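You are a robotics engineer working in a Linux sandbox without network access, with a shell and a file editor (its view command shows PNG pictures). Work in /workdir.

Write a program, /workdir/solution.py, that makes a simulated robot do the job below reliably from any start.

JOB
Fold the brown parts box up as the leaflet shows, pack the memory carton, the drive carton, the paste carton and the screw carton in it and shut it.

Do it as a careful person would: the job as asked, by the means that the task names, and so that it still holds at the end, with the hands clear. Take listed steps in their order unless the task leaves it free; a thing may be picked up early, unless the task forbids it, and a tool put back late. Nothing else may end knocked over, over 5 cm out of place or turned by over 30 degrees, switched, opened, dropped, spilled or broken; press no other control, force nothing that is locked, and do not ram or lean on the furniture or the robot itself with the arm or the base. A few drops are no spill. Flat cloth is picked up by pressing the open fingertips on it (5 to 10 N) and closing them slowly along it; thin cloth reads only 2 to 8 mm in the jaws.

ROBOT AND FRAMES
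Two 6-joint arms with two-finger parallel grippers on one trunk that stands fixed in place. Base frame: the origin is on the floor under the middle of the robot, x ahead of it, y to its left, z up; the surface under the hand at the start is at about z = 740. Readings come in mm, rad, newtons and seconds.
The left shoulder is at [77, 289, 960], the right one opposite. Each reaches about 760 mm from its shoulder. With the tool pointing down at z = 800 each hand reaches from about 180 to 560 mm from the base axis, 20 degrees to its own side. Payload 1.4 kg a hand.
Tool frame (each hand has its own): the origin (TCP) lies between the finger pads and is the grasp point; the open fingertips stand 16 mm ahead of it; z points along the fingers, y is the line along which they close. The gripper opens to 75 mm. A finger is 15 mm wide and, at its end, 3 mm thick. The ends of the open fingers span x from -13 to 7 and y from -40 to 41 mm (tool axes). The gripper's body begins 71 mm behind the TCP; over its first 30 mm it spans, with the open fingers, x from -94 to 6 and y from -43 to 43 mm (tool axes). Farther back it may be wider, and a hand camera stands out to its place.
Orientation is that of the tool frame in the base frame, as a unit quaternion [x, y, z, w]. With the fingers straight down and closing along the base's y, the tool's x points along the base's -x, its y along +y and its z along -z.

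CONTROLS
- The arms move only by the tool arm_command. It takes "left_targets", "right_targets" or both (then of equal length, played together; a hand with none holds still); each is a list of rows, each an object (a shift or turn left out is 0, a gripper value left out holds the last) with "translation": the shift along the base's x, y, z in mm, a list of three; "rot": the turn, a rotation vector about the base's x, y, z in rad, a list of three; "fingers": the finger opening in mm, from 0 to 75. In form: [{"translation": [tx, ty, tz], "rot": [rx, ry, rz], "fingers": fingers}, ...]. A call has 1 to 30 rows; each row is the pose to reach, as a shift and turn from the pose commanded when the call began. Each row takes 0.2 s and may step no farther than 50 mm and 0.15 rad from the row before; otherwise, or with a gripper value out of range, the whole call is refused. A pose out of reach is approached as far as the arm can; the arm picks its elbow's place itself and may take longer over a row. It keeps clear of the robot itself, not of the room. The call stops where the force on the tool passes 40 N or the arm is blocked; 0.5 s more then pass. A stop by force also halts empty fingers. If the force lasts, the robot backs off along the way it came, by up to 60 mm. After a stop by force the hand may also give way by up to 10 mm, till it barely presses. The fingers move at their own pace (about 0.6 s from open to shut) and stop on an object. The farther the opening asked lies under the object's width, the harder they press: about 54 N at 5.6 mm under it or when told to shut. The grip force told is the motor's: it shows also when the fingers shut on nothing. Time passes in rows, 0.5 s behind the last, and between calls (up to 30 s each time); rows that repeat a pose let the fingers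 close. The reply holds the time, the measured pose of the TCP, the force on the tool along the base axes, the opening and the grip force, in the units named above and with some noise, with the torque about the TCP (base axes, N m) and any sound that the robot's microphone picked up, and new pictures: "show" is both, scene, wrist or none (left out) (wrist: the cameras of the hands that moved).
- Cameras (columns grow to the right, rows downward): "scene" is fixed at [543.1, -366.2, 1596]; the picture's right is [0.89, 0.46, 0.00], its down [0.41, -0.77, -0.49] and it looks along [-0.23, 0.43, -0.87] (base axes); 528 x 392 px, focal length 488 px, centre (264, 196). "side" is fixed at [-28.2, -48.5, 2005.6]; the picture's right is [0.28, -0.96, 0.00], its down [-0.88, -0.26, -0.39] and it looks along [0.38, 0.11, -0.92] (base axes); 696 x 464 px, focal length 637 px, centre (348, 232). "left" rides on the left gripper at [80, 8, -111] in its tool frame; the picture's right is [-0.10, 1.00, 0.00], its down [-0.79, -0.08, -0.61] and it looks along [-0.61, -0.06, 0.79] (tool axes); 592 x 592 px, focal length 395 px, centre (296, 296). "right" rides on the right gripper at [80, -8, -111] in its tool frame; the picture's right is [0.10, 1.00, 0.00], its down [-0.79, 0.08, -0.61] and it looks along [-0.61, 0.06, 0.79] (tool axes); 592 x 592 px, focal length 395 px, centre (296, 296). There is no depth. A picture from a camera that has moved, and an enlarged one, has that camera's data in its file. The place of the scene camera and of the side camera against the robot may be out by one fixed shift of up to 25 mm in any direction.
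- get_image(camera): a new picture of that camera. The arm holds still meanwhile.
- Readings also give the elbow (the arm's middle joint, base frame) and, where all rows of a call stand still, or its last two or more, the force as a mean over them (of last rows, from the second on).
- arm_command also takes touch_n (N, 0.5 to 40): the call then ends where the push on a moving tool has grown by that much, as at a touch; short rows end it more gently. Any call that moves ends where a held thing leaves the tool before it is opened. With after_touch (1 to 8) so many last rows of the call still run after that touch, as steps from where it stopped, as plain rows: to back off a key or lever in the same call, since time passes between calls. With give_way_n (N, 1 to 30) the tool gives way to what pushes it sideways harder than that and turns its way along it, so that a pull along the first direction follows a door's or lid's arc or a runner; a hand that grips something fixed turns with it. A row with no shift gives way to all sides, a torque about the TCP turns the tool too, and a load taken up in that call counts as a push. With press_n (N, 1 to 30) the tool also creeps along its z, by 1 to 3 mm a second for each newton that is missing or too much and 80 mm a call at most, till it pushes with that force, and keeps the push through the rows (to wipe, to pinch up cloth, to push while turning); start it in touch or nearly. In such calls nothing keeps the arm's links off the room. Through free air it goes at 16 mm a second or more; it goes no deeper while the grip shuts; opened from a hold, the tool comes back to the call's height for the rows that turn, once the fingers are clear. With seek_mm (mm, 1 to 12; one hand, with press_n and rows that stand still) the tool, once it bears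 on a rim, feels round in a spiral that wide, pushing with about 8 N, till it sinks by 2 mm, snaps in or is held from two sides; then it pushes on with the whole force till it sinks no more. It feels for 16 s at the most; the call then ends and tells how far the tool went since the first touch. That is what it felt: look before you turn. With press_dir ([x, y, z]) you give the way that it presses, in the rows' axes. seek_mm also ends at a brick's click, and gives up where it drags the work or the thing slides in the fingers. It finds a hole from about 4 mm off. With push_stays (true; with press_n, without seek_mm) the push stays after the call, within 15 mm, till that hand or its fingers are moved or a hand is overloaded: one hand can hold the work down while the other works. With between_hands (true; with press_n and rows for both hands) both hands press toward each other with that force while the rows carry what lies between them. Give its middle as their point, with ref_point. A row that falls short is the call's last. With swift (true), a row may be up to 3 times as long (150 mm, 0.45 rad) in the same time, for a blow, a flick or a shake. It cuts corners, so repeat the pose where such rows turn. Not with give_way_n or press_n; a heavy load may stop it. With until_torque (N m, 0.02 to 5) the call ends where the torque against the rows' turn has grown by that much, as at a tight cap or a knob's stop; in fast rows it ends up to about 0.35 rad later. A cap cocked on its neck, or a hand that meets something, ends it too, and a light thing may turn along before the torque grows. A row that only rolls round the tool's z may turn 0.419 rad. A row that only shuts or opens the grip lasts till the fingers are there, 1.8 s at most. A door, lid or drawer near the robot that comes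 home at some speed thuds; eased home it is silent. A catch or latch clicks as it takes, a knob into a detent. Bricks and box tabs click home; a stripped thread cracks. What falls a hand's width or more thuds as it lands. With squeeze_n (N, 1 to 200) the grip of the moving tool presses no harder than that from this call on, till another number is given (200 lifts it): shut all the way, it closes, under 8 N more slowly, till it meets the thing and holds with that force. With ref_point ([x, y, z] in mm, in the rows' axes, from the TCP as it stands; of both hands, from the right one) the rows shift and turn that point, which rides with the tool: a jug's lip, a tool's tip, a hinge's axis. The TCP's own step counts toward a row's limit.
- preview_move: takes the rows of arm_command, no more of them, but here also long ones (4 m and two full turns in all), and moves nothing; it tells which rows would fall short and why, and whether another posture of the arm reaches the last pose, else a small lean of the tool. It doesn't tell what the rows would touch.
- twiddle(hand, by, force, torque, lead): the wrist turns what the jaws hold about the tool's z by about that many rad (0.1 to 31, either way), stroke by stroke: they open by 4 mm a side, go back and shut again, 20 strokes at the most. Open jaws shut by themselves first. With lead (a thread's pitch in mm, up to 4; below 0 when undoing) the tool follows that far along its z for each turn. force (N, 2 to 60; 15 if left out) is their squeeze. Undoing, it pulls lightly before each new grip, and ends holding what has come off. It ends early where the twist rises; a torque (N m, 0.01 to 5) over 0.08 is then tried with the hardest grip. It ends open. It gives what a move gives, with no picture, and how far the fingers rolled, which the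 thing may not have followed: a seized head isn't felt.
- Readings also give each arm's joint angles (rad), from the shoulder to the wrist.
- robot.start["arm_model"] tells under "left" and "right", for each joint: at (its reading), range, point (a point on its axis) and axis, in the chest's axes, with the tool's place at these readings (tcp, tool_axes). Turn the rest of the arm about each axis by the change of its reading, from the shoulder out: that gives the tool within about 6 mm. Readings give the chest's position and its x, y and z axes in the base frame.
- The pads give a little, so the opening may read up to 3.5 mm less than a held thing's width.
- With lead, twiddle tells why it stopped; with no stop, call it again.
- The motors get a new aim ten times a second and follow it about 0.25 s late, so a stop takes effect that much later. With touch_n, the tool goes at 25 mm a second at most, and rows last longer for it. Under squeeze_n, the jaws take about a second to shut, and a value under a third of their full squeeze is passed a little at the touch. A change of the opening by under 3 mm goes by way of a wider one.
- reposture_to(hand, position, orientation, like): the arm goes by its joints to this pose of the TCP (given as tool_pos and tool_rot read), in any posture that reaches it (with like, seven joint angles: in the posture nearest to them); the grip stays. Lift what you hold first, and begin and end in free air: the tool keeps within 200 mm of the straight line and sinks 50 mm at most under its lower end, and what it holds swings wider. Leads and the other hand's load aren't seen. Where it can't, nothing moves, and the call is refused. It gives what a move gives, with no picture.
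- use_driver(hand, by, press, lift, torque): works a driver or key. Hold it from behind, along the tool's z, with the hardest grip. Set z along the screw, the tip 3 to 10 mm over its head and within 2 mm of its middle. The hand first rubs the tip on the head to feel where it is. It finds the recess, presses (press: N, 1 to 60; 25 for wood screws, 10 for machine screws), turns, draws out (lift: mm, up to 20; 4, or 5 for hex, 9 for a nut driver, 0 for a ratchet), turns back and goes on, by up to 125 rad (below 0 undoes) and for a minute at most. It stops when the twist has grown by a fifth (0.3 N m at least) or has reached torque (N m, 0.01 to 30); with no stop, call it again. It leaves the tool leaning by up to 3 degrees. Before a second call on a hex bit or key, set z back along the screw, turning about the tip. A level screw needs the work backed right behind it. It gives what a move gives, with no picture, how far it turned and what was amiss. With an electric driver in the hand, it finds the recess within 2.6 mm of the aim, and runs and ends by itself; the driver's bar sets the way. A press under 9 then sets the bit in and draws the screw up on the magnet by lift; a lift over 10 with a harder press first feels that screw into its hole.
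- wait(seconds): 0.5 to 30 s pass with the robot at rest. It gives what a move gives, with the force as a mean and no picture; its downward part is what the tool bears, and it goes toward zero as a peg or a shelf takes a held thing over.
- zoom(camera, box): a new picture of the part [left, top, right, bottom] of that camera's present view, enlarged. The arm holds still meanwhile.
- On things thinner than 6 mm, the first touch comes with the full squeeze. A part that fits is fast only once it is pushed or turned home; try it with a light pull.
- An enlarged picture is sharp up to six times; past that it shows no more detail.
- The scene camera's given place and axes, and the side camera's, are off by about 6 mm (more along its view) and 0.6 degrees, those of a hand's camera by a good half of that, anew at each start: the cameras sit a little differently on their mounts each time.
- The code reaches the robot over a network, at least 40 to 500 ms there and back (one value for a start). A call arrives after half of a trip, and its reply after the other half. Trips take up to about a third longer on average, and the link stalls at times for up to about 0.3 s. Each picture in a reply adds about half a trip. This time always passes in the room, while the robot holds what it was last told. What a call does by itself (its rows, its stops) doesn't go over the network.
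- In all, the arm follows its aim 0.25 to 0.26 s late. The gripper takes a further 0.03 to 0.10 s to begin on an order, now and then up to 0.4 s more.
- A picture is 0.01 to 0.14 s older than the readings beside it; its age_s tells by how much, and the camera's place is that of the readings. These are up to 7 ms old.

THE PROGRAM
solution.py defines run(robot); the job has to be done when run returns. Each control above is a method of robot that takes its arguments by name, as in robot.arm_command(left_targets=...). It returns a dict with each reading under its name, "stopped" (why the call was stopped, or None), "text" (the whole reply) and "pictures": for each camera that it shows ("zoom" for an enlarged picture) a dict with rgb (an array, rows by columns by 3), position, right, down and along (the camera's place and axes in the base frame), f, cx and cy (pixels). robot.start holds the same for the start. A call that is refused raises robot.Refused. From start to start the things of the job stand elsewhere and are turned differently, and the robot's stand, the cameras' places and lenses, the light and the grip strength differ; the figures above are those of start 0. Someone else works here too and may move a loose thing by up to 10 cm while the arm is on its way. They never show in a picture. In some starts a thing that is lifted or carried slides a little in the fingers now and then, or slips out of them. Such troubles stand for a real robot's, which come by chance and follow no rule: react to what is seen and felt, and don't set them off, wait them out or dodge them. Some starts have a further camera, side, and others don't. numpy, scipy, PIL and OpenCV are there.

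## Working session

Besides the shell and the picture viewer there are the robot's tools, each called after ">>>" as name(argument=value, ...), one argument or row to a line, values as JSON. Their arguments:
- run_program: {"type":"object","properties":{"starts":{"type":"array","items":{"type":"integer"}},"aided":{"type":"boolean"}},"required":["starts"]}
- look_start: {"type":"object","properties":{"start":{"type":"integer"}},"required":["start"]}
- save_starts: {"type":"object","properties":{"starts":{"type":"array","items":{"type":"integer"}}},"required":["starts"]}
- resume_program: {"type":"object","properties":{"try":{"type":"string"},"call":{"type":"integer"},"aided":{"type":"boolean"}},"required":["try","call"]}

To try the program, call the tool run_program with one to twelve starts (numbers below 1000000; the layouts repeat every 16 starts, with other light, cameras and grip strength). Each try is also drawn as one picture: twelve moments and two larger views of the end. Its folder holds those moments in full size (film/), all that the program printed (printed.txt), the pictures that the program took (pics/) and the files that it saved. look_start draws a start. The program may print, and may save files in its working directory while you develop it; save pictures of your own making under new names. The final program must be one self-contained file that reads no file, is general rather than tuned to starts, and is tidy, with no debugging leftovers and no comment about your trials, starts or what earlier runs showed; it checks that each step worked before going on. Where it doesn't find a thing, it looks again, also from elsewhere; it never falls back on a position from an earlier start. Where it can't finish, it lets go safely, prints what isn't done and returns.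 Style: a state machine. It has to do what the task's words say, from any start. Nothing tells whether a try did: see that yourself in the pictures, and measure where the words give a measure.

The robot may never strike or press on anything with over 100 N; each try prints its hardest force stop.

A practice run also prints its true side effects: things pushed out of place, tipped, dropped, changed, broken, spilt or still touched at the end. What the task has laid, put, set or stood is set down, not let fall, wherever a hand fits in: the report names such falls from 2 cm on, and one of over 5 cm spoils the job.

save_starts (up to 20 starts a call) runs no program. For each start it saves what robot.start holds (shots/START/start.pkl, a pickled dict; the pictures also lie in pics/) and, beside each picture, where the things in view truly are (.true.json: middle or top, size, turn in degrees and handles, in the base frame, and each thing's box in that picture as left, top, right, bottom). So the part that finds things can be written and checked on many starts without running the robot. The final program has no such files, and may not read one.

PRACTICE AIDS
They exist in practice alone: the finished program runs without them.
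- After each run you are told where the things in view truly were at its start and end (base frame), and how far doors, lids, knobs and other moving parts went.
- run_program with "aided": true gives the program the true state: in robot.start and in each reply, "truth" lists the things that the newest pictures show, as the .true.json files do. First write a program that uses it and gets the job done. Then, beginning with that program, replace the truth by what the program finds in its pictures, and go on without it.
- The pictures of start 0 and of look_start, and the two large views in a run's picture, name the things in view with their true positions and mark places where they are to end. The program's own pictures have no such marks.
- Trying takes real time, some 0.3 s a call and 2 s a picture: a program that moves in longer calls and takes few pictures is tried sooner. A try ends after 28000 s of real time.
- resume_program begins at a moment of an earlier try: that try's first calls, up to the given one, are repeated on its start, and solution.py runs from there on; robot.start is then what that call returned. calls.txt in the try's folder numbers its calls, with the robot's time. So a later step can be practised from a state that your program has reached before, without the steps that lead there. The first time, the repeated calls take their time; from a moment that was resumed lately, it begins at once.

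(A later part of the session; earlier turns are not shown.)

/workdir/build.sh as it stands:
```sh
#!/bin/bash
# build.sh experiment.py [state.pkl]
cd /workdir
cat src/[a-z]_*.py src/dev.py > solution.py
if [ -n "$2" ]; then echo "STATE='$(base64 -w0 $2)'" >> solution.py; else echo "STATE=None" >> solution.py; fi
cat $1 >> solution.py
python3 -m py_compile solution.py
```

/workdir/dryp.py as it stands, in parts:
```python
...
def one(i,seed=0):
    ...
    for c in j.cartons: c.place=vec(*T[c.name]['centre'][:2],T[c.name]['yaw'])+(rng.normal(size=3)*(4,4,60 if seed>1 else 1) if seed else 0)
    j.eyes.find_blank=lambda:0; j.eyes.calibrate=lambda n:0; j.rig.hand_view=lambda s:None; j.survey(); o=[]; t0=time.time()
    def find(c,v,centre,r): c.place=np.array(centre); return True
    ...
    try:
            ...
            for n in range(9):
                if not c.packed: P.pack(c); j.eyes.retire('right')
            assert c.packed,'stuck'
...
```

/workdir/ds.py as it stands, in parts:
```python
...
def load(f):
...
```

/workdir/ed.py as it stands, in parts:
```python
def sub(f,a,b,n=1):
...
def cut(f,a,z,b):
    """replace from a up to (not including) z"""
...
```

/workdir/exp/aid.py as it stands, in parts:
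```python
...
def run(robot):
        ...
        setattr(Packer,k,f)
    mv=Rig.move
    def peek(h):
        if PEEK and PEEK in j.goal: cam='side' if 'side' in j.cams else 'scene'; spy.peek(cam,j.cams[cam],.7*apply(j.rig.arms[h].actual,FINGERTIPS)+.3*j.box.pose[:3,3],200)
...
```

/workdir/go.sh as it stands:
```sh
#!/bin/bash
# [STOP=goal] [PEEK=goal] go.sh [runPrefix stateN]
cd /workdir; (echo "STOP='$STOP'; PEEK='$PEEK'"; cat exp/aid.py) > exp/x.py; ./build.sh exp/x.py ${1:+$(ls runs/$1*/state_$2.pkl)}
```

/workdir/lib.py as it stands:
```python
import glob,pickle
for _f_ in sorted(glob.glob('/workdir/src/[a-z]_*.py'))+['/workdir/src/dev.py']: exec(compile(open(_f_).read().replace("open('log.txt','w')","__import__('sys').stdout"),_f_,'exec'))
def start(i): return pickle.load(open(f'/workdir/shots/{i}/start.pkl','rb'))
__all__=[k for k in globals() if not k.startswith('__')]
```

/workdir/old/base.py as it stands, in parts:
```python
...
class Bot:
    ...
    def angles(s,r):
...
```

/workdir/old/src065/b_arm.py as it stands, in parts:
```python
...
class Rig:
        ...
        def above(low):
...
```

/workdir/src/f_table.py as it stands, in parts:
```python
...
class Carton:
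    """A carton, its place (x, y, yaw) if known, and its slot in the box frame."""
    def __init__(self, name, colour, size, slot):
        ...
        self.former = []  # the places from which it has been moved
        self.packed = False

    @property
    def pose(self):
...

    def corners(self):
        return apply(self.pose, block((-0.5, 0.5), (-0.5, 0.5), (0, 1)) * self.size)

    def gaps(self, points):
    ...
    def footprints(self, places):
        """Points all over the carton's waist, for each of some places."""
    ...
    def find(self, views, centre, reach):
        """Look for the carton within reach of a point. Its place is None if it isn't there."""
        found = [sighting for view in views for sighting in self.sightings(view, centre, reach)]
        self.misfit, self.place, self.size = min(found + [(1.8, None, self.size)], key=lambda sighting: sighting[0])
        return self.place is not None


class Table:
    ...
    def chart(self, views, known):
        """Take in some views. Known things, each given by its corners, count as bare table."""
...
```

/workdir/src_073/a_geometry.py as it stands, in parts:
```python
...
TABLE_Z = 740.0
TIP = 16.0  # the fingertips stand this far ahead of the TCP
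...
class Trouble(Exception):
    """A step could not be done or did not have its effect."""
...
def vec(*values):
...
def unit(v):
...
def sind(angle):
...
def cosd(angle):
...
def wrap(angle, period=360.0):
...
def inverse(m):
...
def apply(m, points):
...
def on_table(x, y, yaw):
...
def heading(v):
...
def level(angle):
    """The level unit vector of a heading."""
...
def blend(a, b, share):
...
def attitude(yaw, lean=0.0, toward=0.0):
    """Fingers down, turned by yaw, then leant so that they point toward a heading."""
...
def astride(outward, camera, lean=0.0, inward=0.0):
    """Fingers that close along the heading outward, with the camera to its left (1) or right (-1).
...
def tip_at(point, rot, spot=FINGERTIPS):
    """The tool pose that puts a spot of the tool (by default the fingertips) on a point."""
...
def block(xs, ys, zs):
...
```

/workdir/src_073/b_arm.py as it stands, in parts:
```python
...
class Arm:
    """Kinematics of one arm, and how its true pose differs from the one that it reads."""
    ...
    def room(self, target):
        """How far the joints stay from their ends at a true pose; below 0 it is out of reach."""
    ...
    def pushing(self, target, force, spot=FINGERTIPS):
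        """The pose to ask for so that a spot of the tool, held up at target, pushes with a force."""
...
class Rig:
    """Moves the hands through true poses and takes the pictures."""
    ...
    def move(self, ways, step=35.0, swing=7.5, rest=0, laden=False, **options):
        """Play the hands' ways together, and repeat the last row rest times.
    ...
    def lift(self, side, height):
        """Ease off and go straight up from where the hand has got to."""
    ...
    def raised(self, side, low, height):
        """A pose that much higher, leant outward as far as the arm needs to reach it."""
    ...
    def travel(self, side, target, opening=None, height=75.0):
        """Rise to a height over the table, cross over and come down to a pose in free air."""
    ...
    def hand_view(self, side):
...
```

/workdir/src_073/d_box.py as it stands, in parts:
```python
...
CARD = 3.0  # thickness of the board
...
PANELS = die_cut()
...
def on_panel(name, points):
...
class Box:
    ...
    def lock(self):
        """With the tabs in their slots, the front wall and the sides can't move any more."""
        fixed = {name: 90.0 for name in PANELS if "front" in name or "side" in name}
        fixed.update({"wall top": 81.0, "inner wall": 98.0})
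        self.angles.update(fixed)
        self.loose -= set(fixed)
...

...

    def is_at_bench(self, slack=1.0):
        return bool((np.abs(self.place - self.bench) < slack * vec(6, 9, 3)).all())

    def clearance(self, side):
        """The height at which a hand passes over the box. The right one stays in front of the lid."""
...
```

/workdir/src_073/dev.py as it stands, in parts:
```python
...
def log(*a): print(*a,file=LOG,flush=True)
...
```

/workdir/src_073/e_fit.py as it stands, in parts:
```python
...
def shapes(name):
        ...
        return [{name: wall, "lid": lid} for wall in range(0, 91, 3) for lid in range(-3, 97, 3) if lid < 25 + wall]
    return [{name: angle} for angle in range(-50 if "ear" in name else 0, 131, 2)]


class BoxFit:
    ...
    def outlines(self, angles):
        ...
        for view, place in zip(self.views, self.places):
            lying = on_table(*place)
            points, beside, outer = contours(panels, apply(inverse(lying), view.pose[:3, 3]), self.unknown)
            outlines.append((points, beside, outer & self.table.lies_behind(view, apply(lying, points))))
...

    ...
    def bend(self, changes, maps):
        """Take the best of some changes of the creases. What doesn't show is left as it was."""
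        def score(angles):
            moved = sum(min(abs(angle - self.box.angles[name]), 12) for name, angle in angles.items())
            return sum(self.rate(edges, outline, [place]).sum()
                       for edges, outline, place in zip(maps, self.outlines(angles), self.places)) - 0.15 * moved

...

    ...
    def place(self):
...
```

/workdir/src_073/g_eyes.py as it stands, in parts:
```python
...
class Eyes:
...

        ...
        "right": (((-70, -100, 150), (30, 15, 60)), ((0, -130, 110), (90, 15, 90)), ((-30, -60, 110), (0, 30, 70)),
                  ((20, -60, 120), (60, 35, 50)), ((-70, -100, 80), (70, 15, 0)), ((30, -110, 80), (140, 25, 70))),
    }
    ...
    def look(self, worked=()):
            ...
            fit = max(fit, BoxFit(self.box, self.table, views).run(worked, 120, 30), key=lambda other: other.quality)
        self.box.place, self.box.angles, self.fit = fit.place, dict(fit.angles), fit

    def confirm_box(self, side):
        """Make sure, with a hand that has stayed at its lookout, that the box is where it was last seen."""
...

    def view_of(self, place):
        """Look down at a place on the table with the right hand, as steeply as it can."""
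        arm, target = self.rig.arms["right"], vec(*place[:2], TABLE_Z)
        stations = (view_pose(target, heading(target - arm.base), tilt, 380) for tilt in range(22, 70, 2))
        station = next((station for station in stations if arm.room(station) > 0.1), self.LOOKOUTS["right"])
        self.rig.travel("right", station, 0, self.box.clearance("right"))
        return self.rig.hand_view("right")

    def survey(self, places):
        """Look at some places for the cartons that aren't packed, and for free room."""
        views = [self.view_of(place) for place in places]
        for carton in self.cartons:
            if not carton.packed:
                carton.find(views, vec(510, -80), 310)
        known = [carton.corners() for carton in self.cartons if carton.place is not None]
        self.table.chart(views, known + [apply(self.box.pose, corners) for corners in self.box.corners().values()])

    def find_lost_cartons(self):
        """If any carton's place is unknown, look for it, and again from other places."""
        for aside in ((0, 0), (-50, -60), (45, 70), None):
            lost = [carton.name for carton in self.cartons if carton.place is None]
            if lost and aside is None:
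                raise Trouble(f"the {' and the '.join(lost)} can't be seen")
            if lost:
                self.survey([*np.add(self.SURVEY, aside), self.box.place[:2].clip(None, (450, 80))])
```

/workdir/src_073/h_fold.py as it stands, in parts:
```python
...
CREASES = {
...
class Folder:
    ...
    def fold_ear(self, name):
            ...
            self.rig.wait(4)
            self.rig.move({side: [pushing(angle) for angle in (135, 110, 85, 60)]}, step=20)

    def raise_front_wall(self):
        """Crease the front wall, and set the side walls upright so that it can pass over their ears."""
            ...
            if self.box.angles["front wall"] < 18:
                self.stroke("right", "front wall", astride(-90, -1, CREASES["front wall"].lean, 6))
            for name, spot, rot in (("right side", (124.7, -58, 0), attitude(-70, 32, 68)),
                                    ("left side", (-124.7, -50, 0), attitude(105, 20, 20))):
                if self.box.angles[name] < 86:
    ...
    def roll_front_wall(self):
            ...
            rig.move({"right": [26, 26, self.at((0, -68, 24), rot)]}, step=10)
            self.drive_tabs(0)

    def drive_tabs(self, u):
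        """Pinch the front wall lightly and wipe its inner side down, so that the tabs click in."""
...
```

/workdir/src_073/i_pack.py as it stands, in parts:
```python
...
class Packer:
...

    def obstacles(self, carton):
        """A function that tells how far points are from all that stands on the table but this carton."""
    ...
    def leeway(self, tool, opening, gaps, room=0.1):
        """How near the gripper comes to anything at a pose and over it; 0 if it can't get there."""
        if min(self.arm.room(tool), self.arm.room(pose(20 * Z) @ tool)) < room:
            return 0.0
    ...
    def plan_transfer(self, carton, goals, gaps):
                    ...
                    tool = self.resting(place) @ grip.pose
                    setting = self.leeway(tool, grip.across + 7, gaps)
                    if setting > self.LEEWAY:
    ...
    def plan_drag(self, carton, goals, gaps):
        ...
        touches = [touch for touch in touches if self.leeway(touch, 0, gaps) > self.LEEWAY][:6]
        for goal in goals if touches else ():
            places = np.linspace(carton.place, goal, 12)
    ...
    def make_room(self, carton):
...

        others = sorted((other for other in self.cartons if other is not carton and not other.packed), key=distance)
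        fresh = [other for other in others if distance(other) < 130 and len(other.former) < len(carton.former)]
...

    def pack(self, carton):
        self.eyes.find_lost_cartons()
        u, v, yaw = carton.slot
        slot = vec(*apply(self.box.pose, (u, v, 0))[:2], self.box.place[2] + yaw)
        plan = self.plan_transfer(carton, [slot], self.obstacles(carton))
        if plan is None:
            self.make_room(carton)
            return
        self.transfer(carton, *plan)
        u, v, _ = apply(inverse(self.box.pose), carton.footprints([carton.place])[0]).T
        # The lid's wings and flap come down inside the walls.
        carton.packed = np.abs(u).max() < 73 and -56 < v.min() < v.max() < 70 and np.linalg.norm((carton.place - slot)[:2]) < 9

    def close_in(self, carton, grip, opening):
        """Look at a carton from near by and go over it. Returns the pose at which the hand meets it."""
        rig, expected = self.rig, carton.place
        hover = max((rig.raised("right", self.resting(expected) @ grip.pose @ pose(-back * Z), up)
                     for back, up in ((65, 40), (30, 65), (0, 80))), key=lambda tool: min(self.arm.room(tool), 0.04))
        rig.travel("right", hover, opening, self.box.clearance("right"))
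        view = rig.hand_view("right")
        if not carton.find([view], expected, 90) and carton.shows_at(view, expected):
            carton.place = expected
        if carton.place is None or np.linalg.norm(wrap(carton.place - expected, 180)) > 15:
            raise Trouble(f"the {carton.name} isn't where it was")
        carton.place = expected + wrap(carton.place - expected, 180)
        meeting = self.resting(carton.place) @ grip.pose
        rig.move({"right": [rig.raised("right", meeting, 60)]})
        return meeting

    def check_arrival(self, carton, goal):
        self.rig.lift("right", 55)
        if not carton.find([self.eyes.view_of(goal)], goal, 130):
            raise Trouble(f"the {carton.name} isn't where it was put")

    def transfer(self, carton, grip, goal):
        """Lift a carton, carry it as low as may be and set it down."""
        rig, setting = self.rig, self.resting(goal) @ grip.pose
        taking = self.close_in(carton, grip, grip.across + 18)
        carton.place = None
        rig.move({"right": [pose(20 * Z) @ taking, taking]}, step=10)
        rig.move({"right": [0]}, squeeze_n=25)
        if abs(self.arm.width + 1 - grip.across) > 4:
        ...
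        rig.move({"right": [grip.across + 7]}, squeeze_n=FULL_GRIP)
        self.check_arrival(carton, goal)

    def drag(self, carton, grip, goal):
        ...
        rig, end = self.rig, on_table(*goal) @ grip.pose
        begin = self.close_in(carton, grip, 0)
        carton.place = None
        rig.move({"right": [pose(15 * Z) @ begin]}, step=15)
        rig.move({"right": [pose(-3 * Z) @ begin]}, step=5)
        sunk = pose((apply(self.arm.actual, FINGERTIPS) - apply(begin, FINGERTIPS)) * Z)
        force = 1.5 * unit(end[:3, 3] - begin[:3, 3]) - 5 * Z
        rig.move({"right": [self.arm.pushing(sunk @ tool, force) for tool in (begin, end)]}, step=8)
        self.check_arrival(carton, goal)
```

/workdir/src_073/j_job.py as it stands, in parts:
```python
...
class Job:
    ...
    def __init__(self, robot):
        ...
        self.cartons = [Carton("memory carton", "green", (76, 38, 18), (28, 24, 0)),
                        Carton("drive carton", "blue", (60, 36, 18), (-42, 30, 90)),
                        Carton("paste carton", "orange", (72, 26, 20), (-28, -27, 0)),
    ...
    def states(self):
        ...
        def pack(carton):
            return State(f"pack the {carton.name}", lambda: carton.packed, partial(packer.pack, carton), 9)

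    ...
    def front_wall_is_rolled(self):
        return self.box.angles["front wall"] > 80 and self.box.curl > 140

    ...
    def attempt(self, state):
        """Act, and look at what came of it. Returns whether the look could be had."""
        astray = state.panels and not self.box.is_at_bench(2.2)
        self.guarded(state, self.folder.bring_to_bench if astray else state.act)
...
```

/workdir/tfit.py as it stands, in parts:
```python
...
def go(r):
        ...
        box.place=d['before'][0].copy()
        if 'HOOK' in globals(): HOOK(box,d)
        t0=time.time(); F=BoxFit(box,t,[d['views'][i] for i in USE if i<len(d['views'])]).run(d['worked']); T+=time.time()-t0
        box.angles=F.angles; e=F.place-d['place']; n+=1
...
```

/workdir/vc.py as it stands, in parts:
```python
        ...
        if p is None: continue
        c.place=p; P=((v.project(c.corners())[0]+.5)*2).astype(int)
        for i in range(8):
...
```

```bash
cd /workdir && export OMP_NUM_THREADS=1; python3 - <<'E'
from ed import *
sub('f_','[(1.8, None, self.size)]','[(1.6, None, self.size)]')
sub('f_','''        self.packed = False
''','''        self.stowed = None  # its pose in the box frame, while it lies in the box
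''')
sub('f_','''    def corners(self):
        return apply(self.pose, block((-0.5, 0.5), (-0.5, 0.5), (0, 1)) * self.size)
''','''    def corners(self, where):
        return apply(where, block((-0.5, 0.5), (-0.5, 0.5), (0, 1)) * self.size)

    def is_packed(self):
        """Whether it lies in the box, clear of where the lid, its wings and its flap come down."""
        if self.stowed is None:
            return False
        u, v, z = self.corners(self.stowed).T
        return bool(np.abs(u).max() < 78 and -57 < v.min() and v.max() < 70 and z.max() < 44)

    def note_box(self, box):
        self.stowed = inverse(box.pose) @ self.pose if self.place is not None and box.has(self.place) else None

    def follow_box(self, box):
        if self.stowed is not None:
            where = box.pose @ self.stowed
            self.place = vec(*where[:2, 3], heading(where[:, 0]))
''')
sub('d_','''    def is_at_bench(''','''    def has(self, place):
        """Whether a place on the table is on the box's floor."""
        return bool(on_panel("floor", apply(inverse(self.pose), (*place[:2], TABLE_Z))))

    def is_at_bench(''')
# eyes
sub('g_','((-70, -100, 80), (70, 15, 0))','((-20, -140, 80), (70, 15, 20))')
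cut('g_','''        self.box.place, self.box.angles, self.fit = fit.place''','    def confirm_box','''        if fit.quality < 0.15:
            raise Trouble("the box can't be made out")
        self.box.place, self.box.angles, self.fit = fit.place, dict(fit.angles), fit
        for carton in self.cartons:
            carton.follow_box(self.box)

''')
cut('g_','''        arm, target = self.rig.arms["right"], vec(*place[:2], TABLE_Z)''','    def find_lost_cartons','''        arm, target = self.rig.arms["right"], vec(*place[:2], TABLE_Z)
        toward = heading(target - arm.base)
        stations = (view_pose(target + beyond * level(toward), toward, tilt, 380) for tilt in range(22, 70, 2))
        station = next((station for station in stations if arm.room(station) > 0.1), self.LOOKOUTS["right"])
        self.rig.travel("right", station, 0, self.box.clearance("right"))
        return self.rig.hand_view("right")

    def spot(self, carton, place, view=None):
        """Look for a carton near a place: in a view, if one is given, and then from above."""
        view, more = view or self.view_of(place, 30), view is not None
        view.pose = pose(-CARD * Z * self.box.has(place)) @ view.pose
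        found = carton.find([view], place, 130)
        carton.note_box(self.box)
        return found or more and self.spot(carton, place)

    def survey(self, places):
        """Look at some places for the cartons that aren't packed, and for free room."""
        views = [self.view_of(place) for place in places]
        for carton in self.cartons:
            if not carton.is_packed():
                carton.find(views, vec(510, -80), 310)
                carton.note_box(self.box)
        known = [carton.corners(carton.pose) for carton in self.cartons if carton.place is not None]
        self.table.chart(views, known + [apply(self.box.pose, corners) for corners in self.box.corners().values()])

''')
sub('g_','def view_of(self, place):','def view_of(self, place, beyond=0):')
# packer
cut('i_','''        lying = on_table(*place)
''','    def obstacles','''        return on_table(*place) @ pose(CARD * Z * self.box.has(place))

''')
sub('i_','''        for goal in goals if touches else ():''','''        for goal in goals if touches and carton.stowed is None else ():''')
sub('i_','if other is not carton and not other.packed), key','if other is not carton and other.stowed is None), key')
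cut('i_','''    def pack(self, carton):''','''    def transfer(''','''    def pack(self, carton):
        """Put a carton in its slot, or as near to it as those in the box allow."""
        self.eyes.find_lost_cartons()
        if carton.is_packed():
            return
        gaps = self.obstacles(carton)
        slots = carton.slot + np.array(sorted(block(range(-9, 10, 3), range(-9, 10, 3), (0,)), key=np.linalg.norm))
        places = np.c_[apply(self.box.pose, slots)[:, :2], self.box.place[2] + slots[:, 2]]
        plan = self.plan_transfer(carton, places[gaps(carton.footprints(places)).min(1) > 4], gaps)
        if plan is None:
            self.make_room(carton)
        else:
            self.transfer(carton, *plan)

    def feel(self, tool, height):
        """Let the fingertips down from a pose onto a surface. Returns how much higher than thought it is."""
        rig, arm = self.rig, self.arm
        spot = min(block((-5, 6), (0,), (TIP,)), key=lambda corner: apply(tool, corner)[2])
        touching = pose((height - apply(tool, spot)[2]) * Z) @ tool
        rig.move({"right": [pose(28 * Z) @ touching]}, step=15)
        rig.move({"right": [touching, arm.pushing(pose(-6 * Z) @ touching, -2.5 * Z, spot)]}, step=6)
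        felt = apply(blend(arm.actual, arm.aim, -0.17), spot)[2] - height
        rig.move({"right": [pose((felt + 6) * Z) @ touching]}, step=8)
        return felt

    def close_in(self, carton, grip, opening):
        """Look at a carton from near by and feel for it. Returns the pose at which the hand meets it."""
        rig, expected = self.rig, carton.place
        hover = max((rig.raised("right", self.resting(expected) @ grip.pose @ pose(-back * Z), up)
                     for back, up in ((65, 40), (30, 65), (0, 80))), key=lambda tool: min(self.arm.room(tool), 0.04))
        rig.travel("right", hover, opening, self.box.clearance("right"))
        if not self.eyes.spot(carton, expected, rig.hand_view("right")):
            raise Trouble(f"the {carton.name} is gone")
        if np.linalg.norm(wrap(carton.place - expected, 180)) > 15:
            raise Trouble(f"the {carton.name} isn't where it was")
        resting = self.resting(expected + wrap(carton.place - expected, 180))
        sight = apply(resting, Z * carton.size) - (self.arm.actual @ self.arm.mount)[:3, 3]
        rig.travel("right", rig.raised("right", resting @ grip.pose, 62), opening, 0)
        carton.place = carton.stowed = None
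        felt = self.feel(resting @ grip.pose, resting[2, 3] + (0 if opening else carton.size[2]))
        if felt > 9:
            raise Trouble(f"the fingers came down on something by the {carton.name}")
        return pose(sight * felt / sight[2]) @ resting @ grip.pose

    def check_arrival(self, carton, goal):
        self.rig.lift("right", 55)
        if not self.eyes.spot(carton, goal):
            raise Trouble(f"the {carton.name} isn't where it was put")

''')
sub('i_','''        carton.place = None
        rig.move({"right": [pose(20 * Z) @ taking, taking]}, step=10)
''','''        rig.move({"right": [taking]})
''')
cut('i_','''        begin = self.close_in(carton, grip, 0)
''','''        self.check_arrival''','''        begin = self.close_in(carton, grip, 0)
        end[2, 3] = begin[2, 3]
        onward = unit(end[:3, 3] - begin[:3, 3])
        begin = pose(-3 * onward) @ begin
        rig.move({"right": [pose(6 * Z) @ begin, begin, self.arm.pushing(begin, -5 * Z)]}, step=6)
        rig.move({"right": [self.arm.pushing(tool, 1.5 * onward - 5 * Z) for tool in (begin, end)]}, step=11)
''')
sub('j_','lambda: carton.packed','carton.is_packed')
sub('j_','(-42, 30, 90)','(-42, 28, 90)')
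sub('j_','astray = state.panels and not self.box.is_at_bench(2.2)','astray = self.calibrated and not self.box.is_at_bench(2.2)')
sub('j_','''self.box.angles["front wall"] > 80 and self.box.curl > 140''','''self.box.angles["front wall"] > 80 and (self.box.curl > 120 or self.rig.clicks > 0)''')
# expected results and their weight in the fit
sub('h_','''            self.rig.move({side: [pushing(angle) for angle in (135, 110, 85, 60)]}, step=20)
''','''            self.rig.move({side: [pushing(angle) for angle in (135, 110, 85, 60)]}, step=20)
        self.box.angles.update({wall: 80, name: 90})
''')
sub('h_','''astride(-90, -1, CREASES["front wall"].lean, 6))
''','''astride(-90, -1, CREASES["front wall"].lean, 6))
                self.box.angles.update({"front wall": 28, "wall top": 4, "inner wall": 6})
''')
sub('h_','''            self.drive_tabs(0)
''','''            self.drive_tabs(0)
        self.box.angles.update(ROLLED)
''')
sub('d_','''        fixed.update({"wall top": 81.0, "inner wall": 98.0})
''','''        fixed.update(ROLLED)
''')
sub('d_','''SLOTS = ''','''ROLLED = {"front wall": 90.0, "wall top": 81.0, "inner wall": 98.0}
SLOTS = ''')
sub('e_','''            moved = sum(min(abs(angle - self.box.angles[name]), 12) for name, angle in angles.items())
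''','''            surprise = np.interp([abs(angle - self.box.angles[name]) for name, angle in angles.items()],
                                 (0, 12, 90), (0, 2.4, 7)).sum()
''')
sub('e_',' - 0.15 * moved',' - surprise')
sub('e_',"What doesn't show is left as it was.","What doesn't show is taken to be as expected.")
sub('e_','''    return [{name: angle} for angle in range(-50 if "ear" in name else 0, 131, 2)]''','''    return [{name: angle} for angle in range(-50 if "ear" in name else 0, 131, 2)]''')
sub('/workdir/tfit.py'[9:].join(['./','']),"        if 'HOOK' in globals(): HOOK(box,d)\n","""        g=d['goal']
        if 'fold in' in g: box.angles.update({d['worked'][0]:90,PANELS[d['worked'][0]][0]:80})
        if g=='raise the front wall': box.angles.update({"front wall": 28, "wall top": 4, "inner wall": 6})
        if 'roll' in g: box.angles.update(ROLLED)
        if 'into reach' in g: box.lock()
""")
E
sed -i 's/c.corners())/c.corners(c.pose))/' vc.py; time python3 tfit.py '07[23]*'
```

```text
072_start35 n=20 t=22 135 IW20/17 | 168 LB-3/0 | 267 LF92/88 | 305 WT10/-0,IW8/21 | 333 IW72/78 | 385 WT36/29,IW68/78 | 409 WT52/33,IW57/78
072_start37 n=21 t=22 321 IW9/18 | 354 WT37/32,IW64/76 | 438 IW62/76
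072_start38 n=25 t=28 224 LS18/13 | 256 (0.3,-2.2,0.1) | 274 (1.2,-2.3,-0.0) | 306 (-0.5,-2.1,0.1) | 322 (-0.1,-2.4,0.1) | 360 (-0.6,-2.1,-0.0)LF93/88 | 378 IW22/29 | 396 WT5/-0
072_start46 n=9 t=2 073 q-0.17 (6.2,5.2,-7.6) | 090 q-0.17 (5.6,6.5,-7.8) | 107 q-0.18 (5.8,5.8,-7.5) | 124 q-0.12 (3.3,3.1,-5.7) | 141 q-0.02 (2.9,1.7,-3.0) | 158 q0.04 (1.1,0.0,-2.1) | 175 q0.14 
073_start49 n=3 t=0 
073_start51 n=34 t=29 123 LS18/13,LB-4/0 | 173 WT8/4 | 283 LF83/90,WT75/80 | 337 (1.0,2.1,0.2)FL8/12 | 408 (0.2,2.3,0.4) | 438 (0.3,2.1,-0.1) | 469 (0.1,3.2,0.3) | 484 (-0.3,3.5,0.3) | 499 (-0.1,3.3,0.2) | 514 (0.1,2.8,0.2) | 524 (-0.2,3.3,0.3) | 549 (-0.1,3.3,0.3) | 563 q-0.31 (20.0,235.2,-17.9)BW50/45 | 578 q-0.54 (180.0,24.4,-28.9) | 603 q-0.42 (41.8,-76.2,-139.1)
073_start54 n=39 t=34 136 WT8/3,IW0/4 | 151 LS20/13,LF-3/-0,LB-5/0 | 249 LF90/87 | 311 LF81/90,WT66/76,IW98/103 | 323 WT67/80 | 349 (0.5,2.2,0.4) | 509 (-0.1,2.3,-0.0) | 524 (-0.2,3.2,-0.2) | 537 (-0.3,3.3,-0.2) | 560 (-0.4,3.5,-0.1) | 583 (-0.3,3.3,-0.1) | 606 (-0.4,3.4,-0.1) | 631 (0.2,2.8,-0.2) | 654 (-0.4,3.5,-0.1) | 669 (-0.5,3.3,-0.1) | 684 (-0.3,3.2,-0.1) | 691 (-0.5,3.4,-0.2)
073_start55 n=24 t=24 182 IW0/5 | 199 LS12/9 | 300 LF91/88 | 316 LF94/91 | 397 LF80/90,RB86/90,WT55/80
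073_start57 n=21 t=24 320 IW19/6 | 347 WT47/80
073_start58 n=25 t=14 266 IW0/5 | 283 LS16/13,LB3/0 | 397 LF93/89 | 413 LF98/92
073_start62 n=20 t=30 139 WT8/3,IW0/4 | 153 LS16/13 | 252 LF91/88 | 308 IW30/7 | 332 LF82/90,IW62/99 | 356 WT75/81,IW70/98
real	2m11.203s
user	3m53.342s
sys	0m0.435s
```

```bash
cd /workdir && export OMP_NUM_THREADS=1; sed -i 's/c\.packed/c.is_packed()/g; s/j.rig.hand_view=lambda s:None/j.rig.hand_view=lambda s:type("V",(),dict(pose=np.eye(4)))(); j.eyes.survey=lambda p:0; j.packer.feel=lambda t,h:(Packer.feel(j.packer,t,h),-3)[1]/' dryp.py; time python3 dryp.py "[0,1]" | cut -c1-260; python3 tsta.py | awk '{printf "%s %s; ",$(NF-1),$NF}'
```

```text
0 0 395 1s | t.memy-0l10[25,9] t.driy90l20[25,5] t.pasy-0l20[29,3] t.scry90l28[42,5]
0 1 395 1s t.scr(441,-110,30)y30l10[15,13] | d.mem(513,-190,116)y19l25 t.memy-0l10[11,9] t.driy90l20[19,5] t.pasy-0l10[5,3] t.scry90l10[27,7]
0 2 395 1s | t.memy-0l20[44,10] t.driy90l20[25,5] t.pasy-0l10[12,3] t.scr(465,-180,90)y0l35[4,23] t.scry90l10[23,7]
0 3 436 1s | t.memy-0l20[55,10] t.driy90l35[23,2] d.pas(481,-220,3)y8l12 t.pasy-0l10[24,3] t.scry90l10[34,7]
0 4 395 1s t.mem(309,-80,180)y-0l10[48,28] | t.memy-0l10[12,9] d.dri(549,-190,109)y9l25 t.driy90l20[30,5] t.pasy-0l10[52,3] t.scry90l10[30,7]
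0 5 424 2s t.pas(371,-70,0)y-0l10[47,35] | d.mem(587,-190,-38)y21l35 t.scr(611,-120,210)y30l20[30,30] d.mem(575,-170,-38)y37l12 t.memy-0l10[3,9] t.driy90l20[27,5] t.pasy-0l0[7,3] t.scry90l20[49,6]
0 6 426 1s d.mem(505,-110,-85)y35l35 | t.memy-0l20[9,10] t.driy90l20[25,5] d.pas(577,-160,170)y27l41 t.pasy-0l20[14,3] d.scr(565,-160,10)y17l41 t.scry90l20[7,6]
0 7 436 1s t.mem(419,-80,0)y-0l10[36,12] d.pas(503,-70,2)y38l35 t.dri(527,-260,270)y-90l20[52,12] | t.memy-0l20[7,10] t.driy90l20[13,5] t.pasy-0l10[7,3] t.scry90l20[28,6]
0 8 395 1s t.mem(297,-100,270)y90l10[11,17] d.scr(441,-100,-93)y-2l25 | t.memy-0l10[13,9] t.driy90l20[10,5] t.pasy-0l0[9,3] t.scry90l10[26,7]
0 9 395 3s t.pas(429,-90,180)y-0l10[40,9] t.dri(333,-80,180)y-0l10[24,13] t.mem(477,-260,270)y-90l20[22,12] | t.memy-0l20[10,10] t.driy90l20[8,5] t.pasy-0l0[8,3] d.scr(537,-150,116)y44l12 t.scr(489,-260,90)y90l12[5,4] t.scry90l20[12,6]
0 10 395 1s t.dri(417,-80,180)y-0l10[44,13] t.mem(309,-80,0)y-0l10[19,14] t.pas(501,-90,60)y60l35[32,3] t.scr(477,-260,90)y-90l20[52,12] | t.memy-0l10[9,9] t.driy90l20[8,5] t.pasy-0l10[16,3] t.scry90l20[12,6]
0 11 436 15s | t.memy-0l20[44,10] d.dri(565,-190,64)y17l25 t.driy90l20[5,4] t.pas(433,-170,0)y-0l10[55,27] t.pas(457,-170,0)y-0l10[23,27] t.pas(409,-170,0)y-0l10[23,28] t.pas(481,-180,0)y-0l10[24,18] t.pas(409,-190,0)y-0l10[14,10] t.pas(505,-180,0)y-0l10[5,18]
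0 12 395 1s t.scr(465,-150,30)y30l10[34,16] t.mem(489,-80,180)y-0l10[18,15] | t.memy-0l10[10,9] t.driy90l20[23,5] t.pasy-0l10[31,3] t.scry90l10[18,7]
0 13 395 1s t.dri(429,-80,0)y-0l10[33,63] | t.memy-0l10[28,9] t.driy90l20[10,5] t.pasy-0l10[62,3] t.scry90l10[18,7]
0 14 395 2s | t.memy-0l10[30,9] t.driy90l20[42,5] d.pas(597,-160,-156)y70l47 t.pasy-0l20[11,3] d.scr(537,-160,167)y71l41 t.scry90l10[38,7]
0 15 436 1s t.pas(443,-110,240)y60l10[40,25] | t.memy-0l20[13,10] t.driy90l20[15,5] t.pasy-0l10[26,3] d.scr(491,-190,40)y3l47 t.scry90l20[24,6]
99, 104]; 63, 68]; 104, 113]; 122, 127]; 103, 108]; 135, 139]; 140, 145]; 117, 122]; 76, 85]; 116, 121]; 120, 134]; 98, 102]; 96, 102]; 57, 69]; 144, 153]; 142, 147]; 76, 84]; 
real	0m57.221s
user	0m55.970s
sys	0m0.374s
```

```bash
cd /workdir && export OMP_NUM_THREADS=1; python3 - <<'E'
from ed import *
cut('i_','''    def pack(self, carton):''','''        if plan is None:''','''    def slot_for(self, carton, gaps):
        """A carton's slot, moved a little if those in the box leave too little room for it and the fingers."""
        u, v, yaw = carton.slot
        grip = self.holds(carton, (15,), (0,), (0,))[0]

        def place(offset):
            return vec(*apply(self.box.pose, offset + (u, v, 0))[:2], self.box.place[2] + yaw)

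        def merit(offset):
            fingers = apply(self.resting(place(offset)) @ grip.pose, gripper_cloud(grip.across))
            return min(gaps(np.r_[fingers, carton.footprints([place(offset)])[0]]).min(), 6) - np.linalg.norm(offset) / 4

        return place(max(block(range(-8, 9, 2), range(-8, 9, 2), (0,)), key=merit))

    def pack(self, carton):
        self.eyes.find_lost_cartons()
        if carton.is_packed():
            return
        gaps = self.obstacles(carton)
        plan = self.plan_transfer(carton, [self.slot_for(carton, gaps)], gaps)
''')
sub('i_','setting = self.leeway(tool, grip.across + 7, gaps)','setting = self.leeway(tool, grip.across + 2, gaps)')
sub('exp/aid.py','''    mv=Rig.move
''','''    real_feel=Packer.feel
    def feel(P,t,h): r=real_feel(P,t,h); log(f' c felt {r:.1f}'); return r
    Packer.feel=feel
    mv=Rig.move
''')
E
time python3 dryp.py "[0,1,2]" | cut -c1-260 | awk 'NF>11 || /!!!/'; ./go.sh
```

```text
0 1 395 4s t.scr(441,-110,30)y30l10[15,13] | d.mem(513,-190,116)y19l25 t.memy-0l10[11,9] t.driy90l10[17,0] t.pas(381,-170,0)y-0l10[5,27] t.pasy-0l0[22,0] t.scry90l10[27,7]
0 5 424 5s t.pas(371,-70,0)y-0l10[47,35] | d.mem(587,-190,-38)y21l35 t.scr(611,-120,210)y30l20[30,30] d.mem(575,-170,-38)y37l12 t.memy-0l10[3,9] t.driy90l10[30,0] t.pasy-0l0[7,0] t.scry90l20[49,6]
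0 6 426 4s d.mem(505,-110,-85)y35l35 | t.memy-0l20[9,10] t.driy90l10[26,0] d.pas(577,-160,170)y27l41 t.pas(553,-140,270)y90l20[14,17] t.pasy-0l0[9,0] d.scr(565,-160,10)y17l41 t.scry90l20[7,6]
0 7 436 6s t.mem(419,-80,0)y-0l10[36,12] d.pas(503,-70,2)y38l35 t.dri(527,-260,270)y-90l20[52,12] | t.memy-0l20[7,10] t.driy90l10[10,0] t.pas(515,-260,270)y-90l10[7,8] t.pas(539,-260,270)y-90l20[6,12] t.pas(563,-260,270)y-90l20[12,12] t.pas(575,-240,270)y-90l1
0 9 395 5s t.pas(429,-90,180)y-0l10[40,9] t.dri(333,-80,180)y-0l10[24,13] t.mem(477,-260,270)y-90l20[22,12] | t.memy-0l20[10,10] t.driy90l10[9,0] t.pasy-0l0[8,0] d.scr(537,-150,116)y44l12 t.scr(489,-260,90)y90l12[5,4] t.scry90l20[12,6]
0 10 395 3s t.dri(417,-80,180)y-0l10[44,13] t.mem(309,-80,0)y-0l10[19,14] t.pas(501,-90,60)y60l35[32,3] t.scr(477,-260,90)y-90l20[52,12] | t.memy-0l10[9,9] t.driy90l10[9,0] t.pasy-0l0[13,0] t.scry90l20[12,6]
0 14 395 5s | t.memy-0l10[30,9] t.driy90l10[46,0] d.pas(597,-160,-156)y70l47 t.pas(477,-200,210)y30l20[11,20] t.pasy-0l0[23,0] d.scr(537,-160,167)y71l41 t.scry90l10[38,7]
1 7 436 6s t.mem(431,-80,0)y-0l10[29,12] d.pas(587,-20,2)y39l35 t.dri(347,-80,0)y-0l10[73,15] | t.memy-0l20[7,10] t.driy90l10[11,0] t.pas(515,-260,270)y-90l28[10,8] t.pas(539,-260,270)y-90l20[6,12] t.pas(563,-260,270)y-90l20[12,12] t.pas(575,-240,270)y-90l10[1
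2 6 436 3s t.mem(505,-110,90)y90l35[30,11] | t.memy-0l20[8,10] t.driy90l10[30,0] d.pas(589,-160,167)y27l41 t.pas(565,-140,270)y90l20[14,28] t.pasy-0l0[19,0] d.scr(577,-150,-45)y17l41 !!! the right hand can't reach [ 701. -158.  779.] [159, 130, 130, 117, 232, 
2 14 395 13s | t.memy-0l10[46,9] t.driy90l10[32,0] d.scr(549,-160,111)y71l41 t.scr(477,-200,270)y90l10[20,9] t.scr(417,-180,270)y90l10[9,29] t.scr(345,-180,0)y-0l10[19,14] t.scr(441,-180,90)y90l10[10,29] t.scr(369,-180,270)y90l10[19,29] t.scr(297,-180,0)y-0l10
real	2m46.506s
user	2m43.329s
sys	0m0.515s
```

```bash
cd /workdir && export OMP_NUM_THREADS=1; python3 - <<'E'
from ed import *
sub('i_','self.holds(carton, (15,)','self.holds(carton, (22,)')
sub('i_','''setting = self.leeway(tool, grip.across + 2, gaps)
                    if setting > self.LEEWAY:''','''setting = self.leeway(tool, grip.across + 7, gaps)
                    if setting > 0 and self.leeway(tool, grip.across, gaps) > self.LEEWAY:''')
sub('i_','''rig.move({"right": [pose(28 * Z) @ touching]}, step=15)''','''rig.move({"right": [pose(20 * Z) @ tool]}, step=15)''')
sub('i_','block(range(-8, 9, 2), range(-8, 9, 2), (0,))','block(range(-6, 7, 3), range(-6, 7, 2), (0,))')
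E
time python3 dryp.py "[0,1,2]" | cut -c1-260 | awk 'NF>12 || /!!!/'; ./go.sh
```

```text
0 5 424 3s t.pas(371,-70,0)y-0l10[47,35] | d.mem(587,-190,-38)y21l35 t.scr(611,-120,210)y30l20[30,30] d.mem(575,-170,-38)y37l12 t.memy-0l10[3,9] t.driy90l20[27,5] t.pasy-0l10[6,1] t.scry90l20[49,6]
0 9 395 4s t.pas(429,-90,180)y-0l10[40,9] t.dri(333,-80,180)y-0l10[24,13] t.mem(477,-260,270)y-90l20[22,12] | t.memy-0l20[10,10] t.driy90l20[8,5] t.pasy-0l0[8,1] d.scr(537,-150,116)y44l12 t.scr(489,-260,90)y90l12[5,4] t.scry90l20[12,6]
0 10 395 2s t.dri(417,-80,180)y-0l10[44,13] t.mem(309,-80,0)y-0l10[19,14] t.pas(501,-90,60)y60l35[32,3] t.scr(477,-260,90)y-90l20[52,12] | t.memy-0l10[9,9] t.driy90l20[8,5] t.pasy-0l10[16,1] t.scry90l20[12,6]
2 6 436 2s t.mem(505,-110,90)y90l35[30,11] | t.memy-0l20[8,10] t.driy90l20[27,5] d.pas(589,-160,167)y27l41 t.pasy-0l20[14,1] d.scr(577,-150,-45)y17l41 !!! the right hand can't reach [ 701. -158.  779.] [159, 130, 130, 117, 232, 154, 143]
2 14 395 11s | t.memy-0l10[46,9] t.driy90l20[14,5] d.scr(549,-160,111)y71l41 t.scr(477,-200,270)y90l10[20,9] t.scr(417,-180,270)y90l10[9,29] t.scr(345,-180,0)y-0l10[19,14] t.scr(441,-180,90)y90l10[10,29] t.scr(369,-180,270)y90l10[19,29] t.scr(297,-180,0)y-0l10
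real	1m44.140s
user	1m43.637s
sys	0m0.442s
```

```bash
cd /workdir && export OMP_NUM_THREADS=1; python3 - <<'E'
from lib import *
L=pickle.load(open('layouts.pkl','rb'))
for i in range(16):
    print(i,*[f"{k[:3]}({t['centre'][0]:.0f},{t['centre'][1]:.0f},{t['yaw']:.0f}) r{np.hypot(t['centre'][0]-77,t['centre'][1]+289):.0f}" for k,t in L[i].items() if 'carton' in k and np.hypot(t['centre'][0]-77,t['centre'][1]+289)>560])
a=Arm('right',start(4))
for lean in(12,25,35,41,47,52):
    print(lean,[max(r for r in range(400,800) if a.room(pose(20*Z)@tip_at(vec(77+r*cosd(20),-289+r*sind(20),760),attitude(20+dy,lean,20+dy),(6,0,TIP)))>.1 or r==400) for dy in(5,25,50)])
E
```

```text
0 scr(625,-134,-144) r569
1 mem(630,-162,116) r567
2
3 dri(674,-203,27) r603
4
5 mem(658,-131,-38) r602
6 mem(578,-2,-85) r577 pas(681,-44,170) r652 scr(702,-162,10) r638
7 pas(587,46,2) r610
8
9
10 pas(578,6,-7) r581
11 dri(639,-176,64) r573 scr(626,-19,151) r612
12
13
14 pas(653,-88,-156) r610
15 scr(690,-90,40) r644
12 [509, 509, 507]
25 [568, 563, 546]
35 [613, 604, 574]
41 [639, 627, 590]
47 [663, 649, 605]
52 [681, 666, 618]
```

```bash
cd /workdir && export OMP_NUM_THREADS=1; python3 - <<'E'
from ed import *
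sub('i_','gripper_cloud(grip.across))','gripper_cloud(grip.across + 7))')
sub('i_',').min(), 6) - np.linalg.norm(offset) / 4',').min(), 4) - np.linalg.norm(offset) / 4')
sub('i_','''        if min(self.arm.room(tool), self.arm.room(pose(20 * Z) @ tool)) < room:''','''        farther = pose(8 * level(heading(tool[:3, 3] - self.arm.base)) + 15 * Z) @ tool
        if min(self.arm.room(tool), self.arm.room(farther) + 0.05) < room:''')
E
python3 dryp.py "[2]" | cut -c1-260 | awk 'NF>12 || /!!!/'; ./go.sh
```

```text
2 5 436 7s t.pas(371,-70,0)y-0l10[49,37] | d.mem(599,-190,75)y21l41 d.mem(599,-220,75)y-3l35 d.mem(587,-270,75)y-7l35 d.mem(599,-250,75)y-12l41 d.mem(575,-290,75)y-10l41 d.mem(611,-170,75)y-14l41 d.mem(623,-150,75)y18l35 d.mem(623,-120,75)y20l25 t.scr(575,-180
2 14 395 11s | t.memy-0l20[48,10] t.driy90l20[14,5] d.scr(549,-160,111)y71l41 t.scr(477,-200,270)y90l10[20,9] t.scr(417,-180,270)y90l10[9,29] t.scr(345,-180,0)y-0l10[19,14] t.scr(441,-180,90)y90l10[10,29] t.scr(369,-180,270)y90l10[19,29] t.scr(297,-180,0)y-0l1
```

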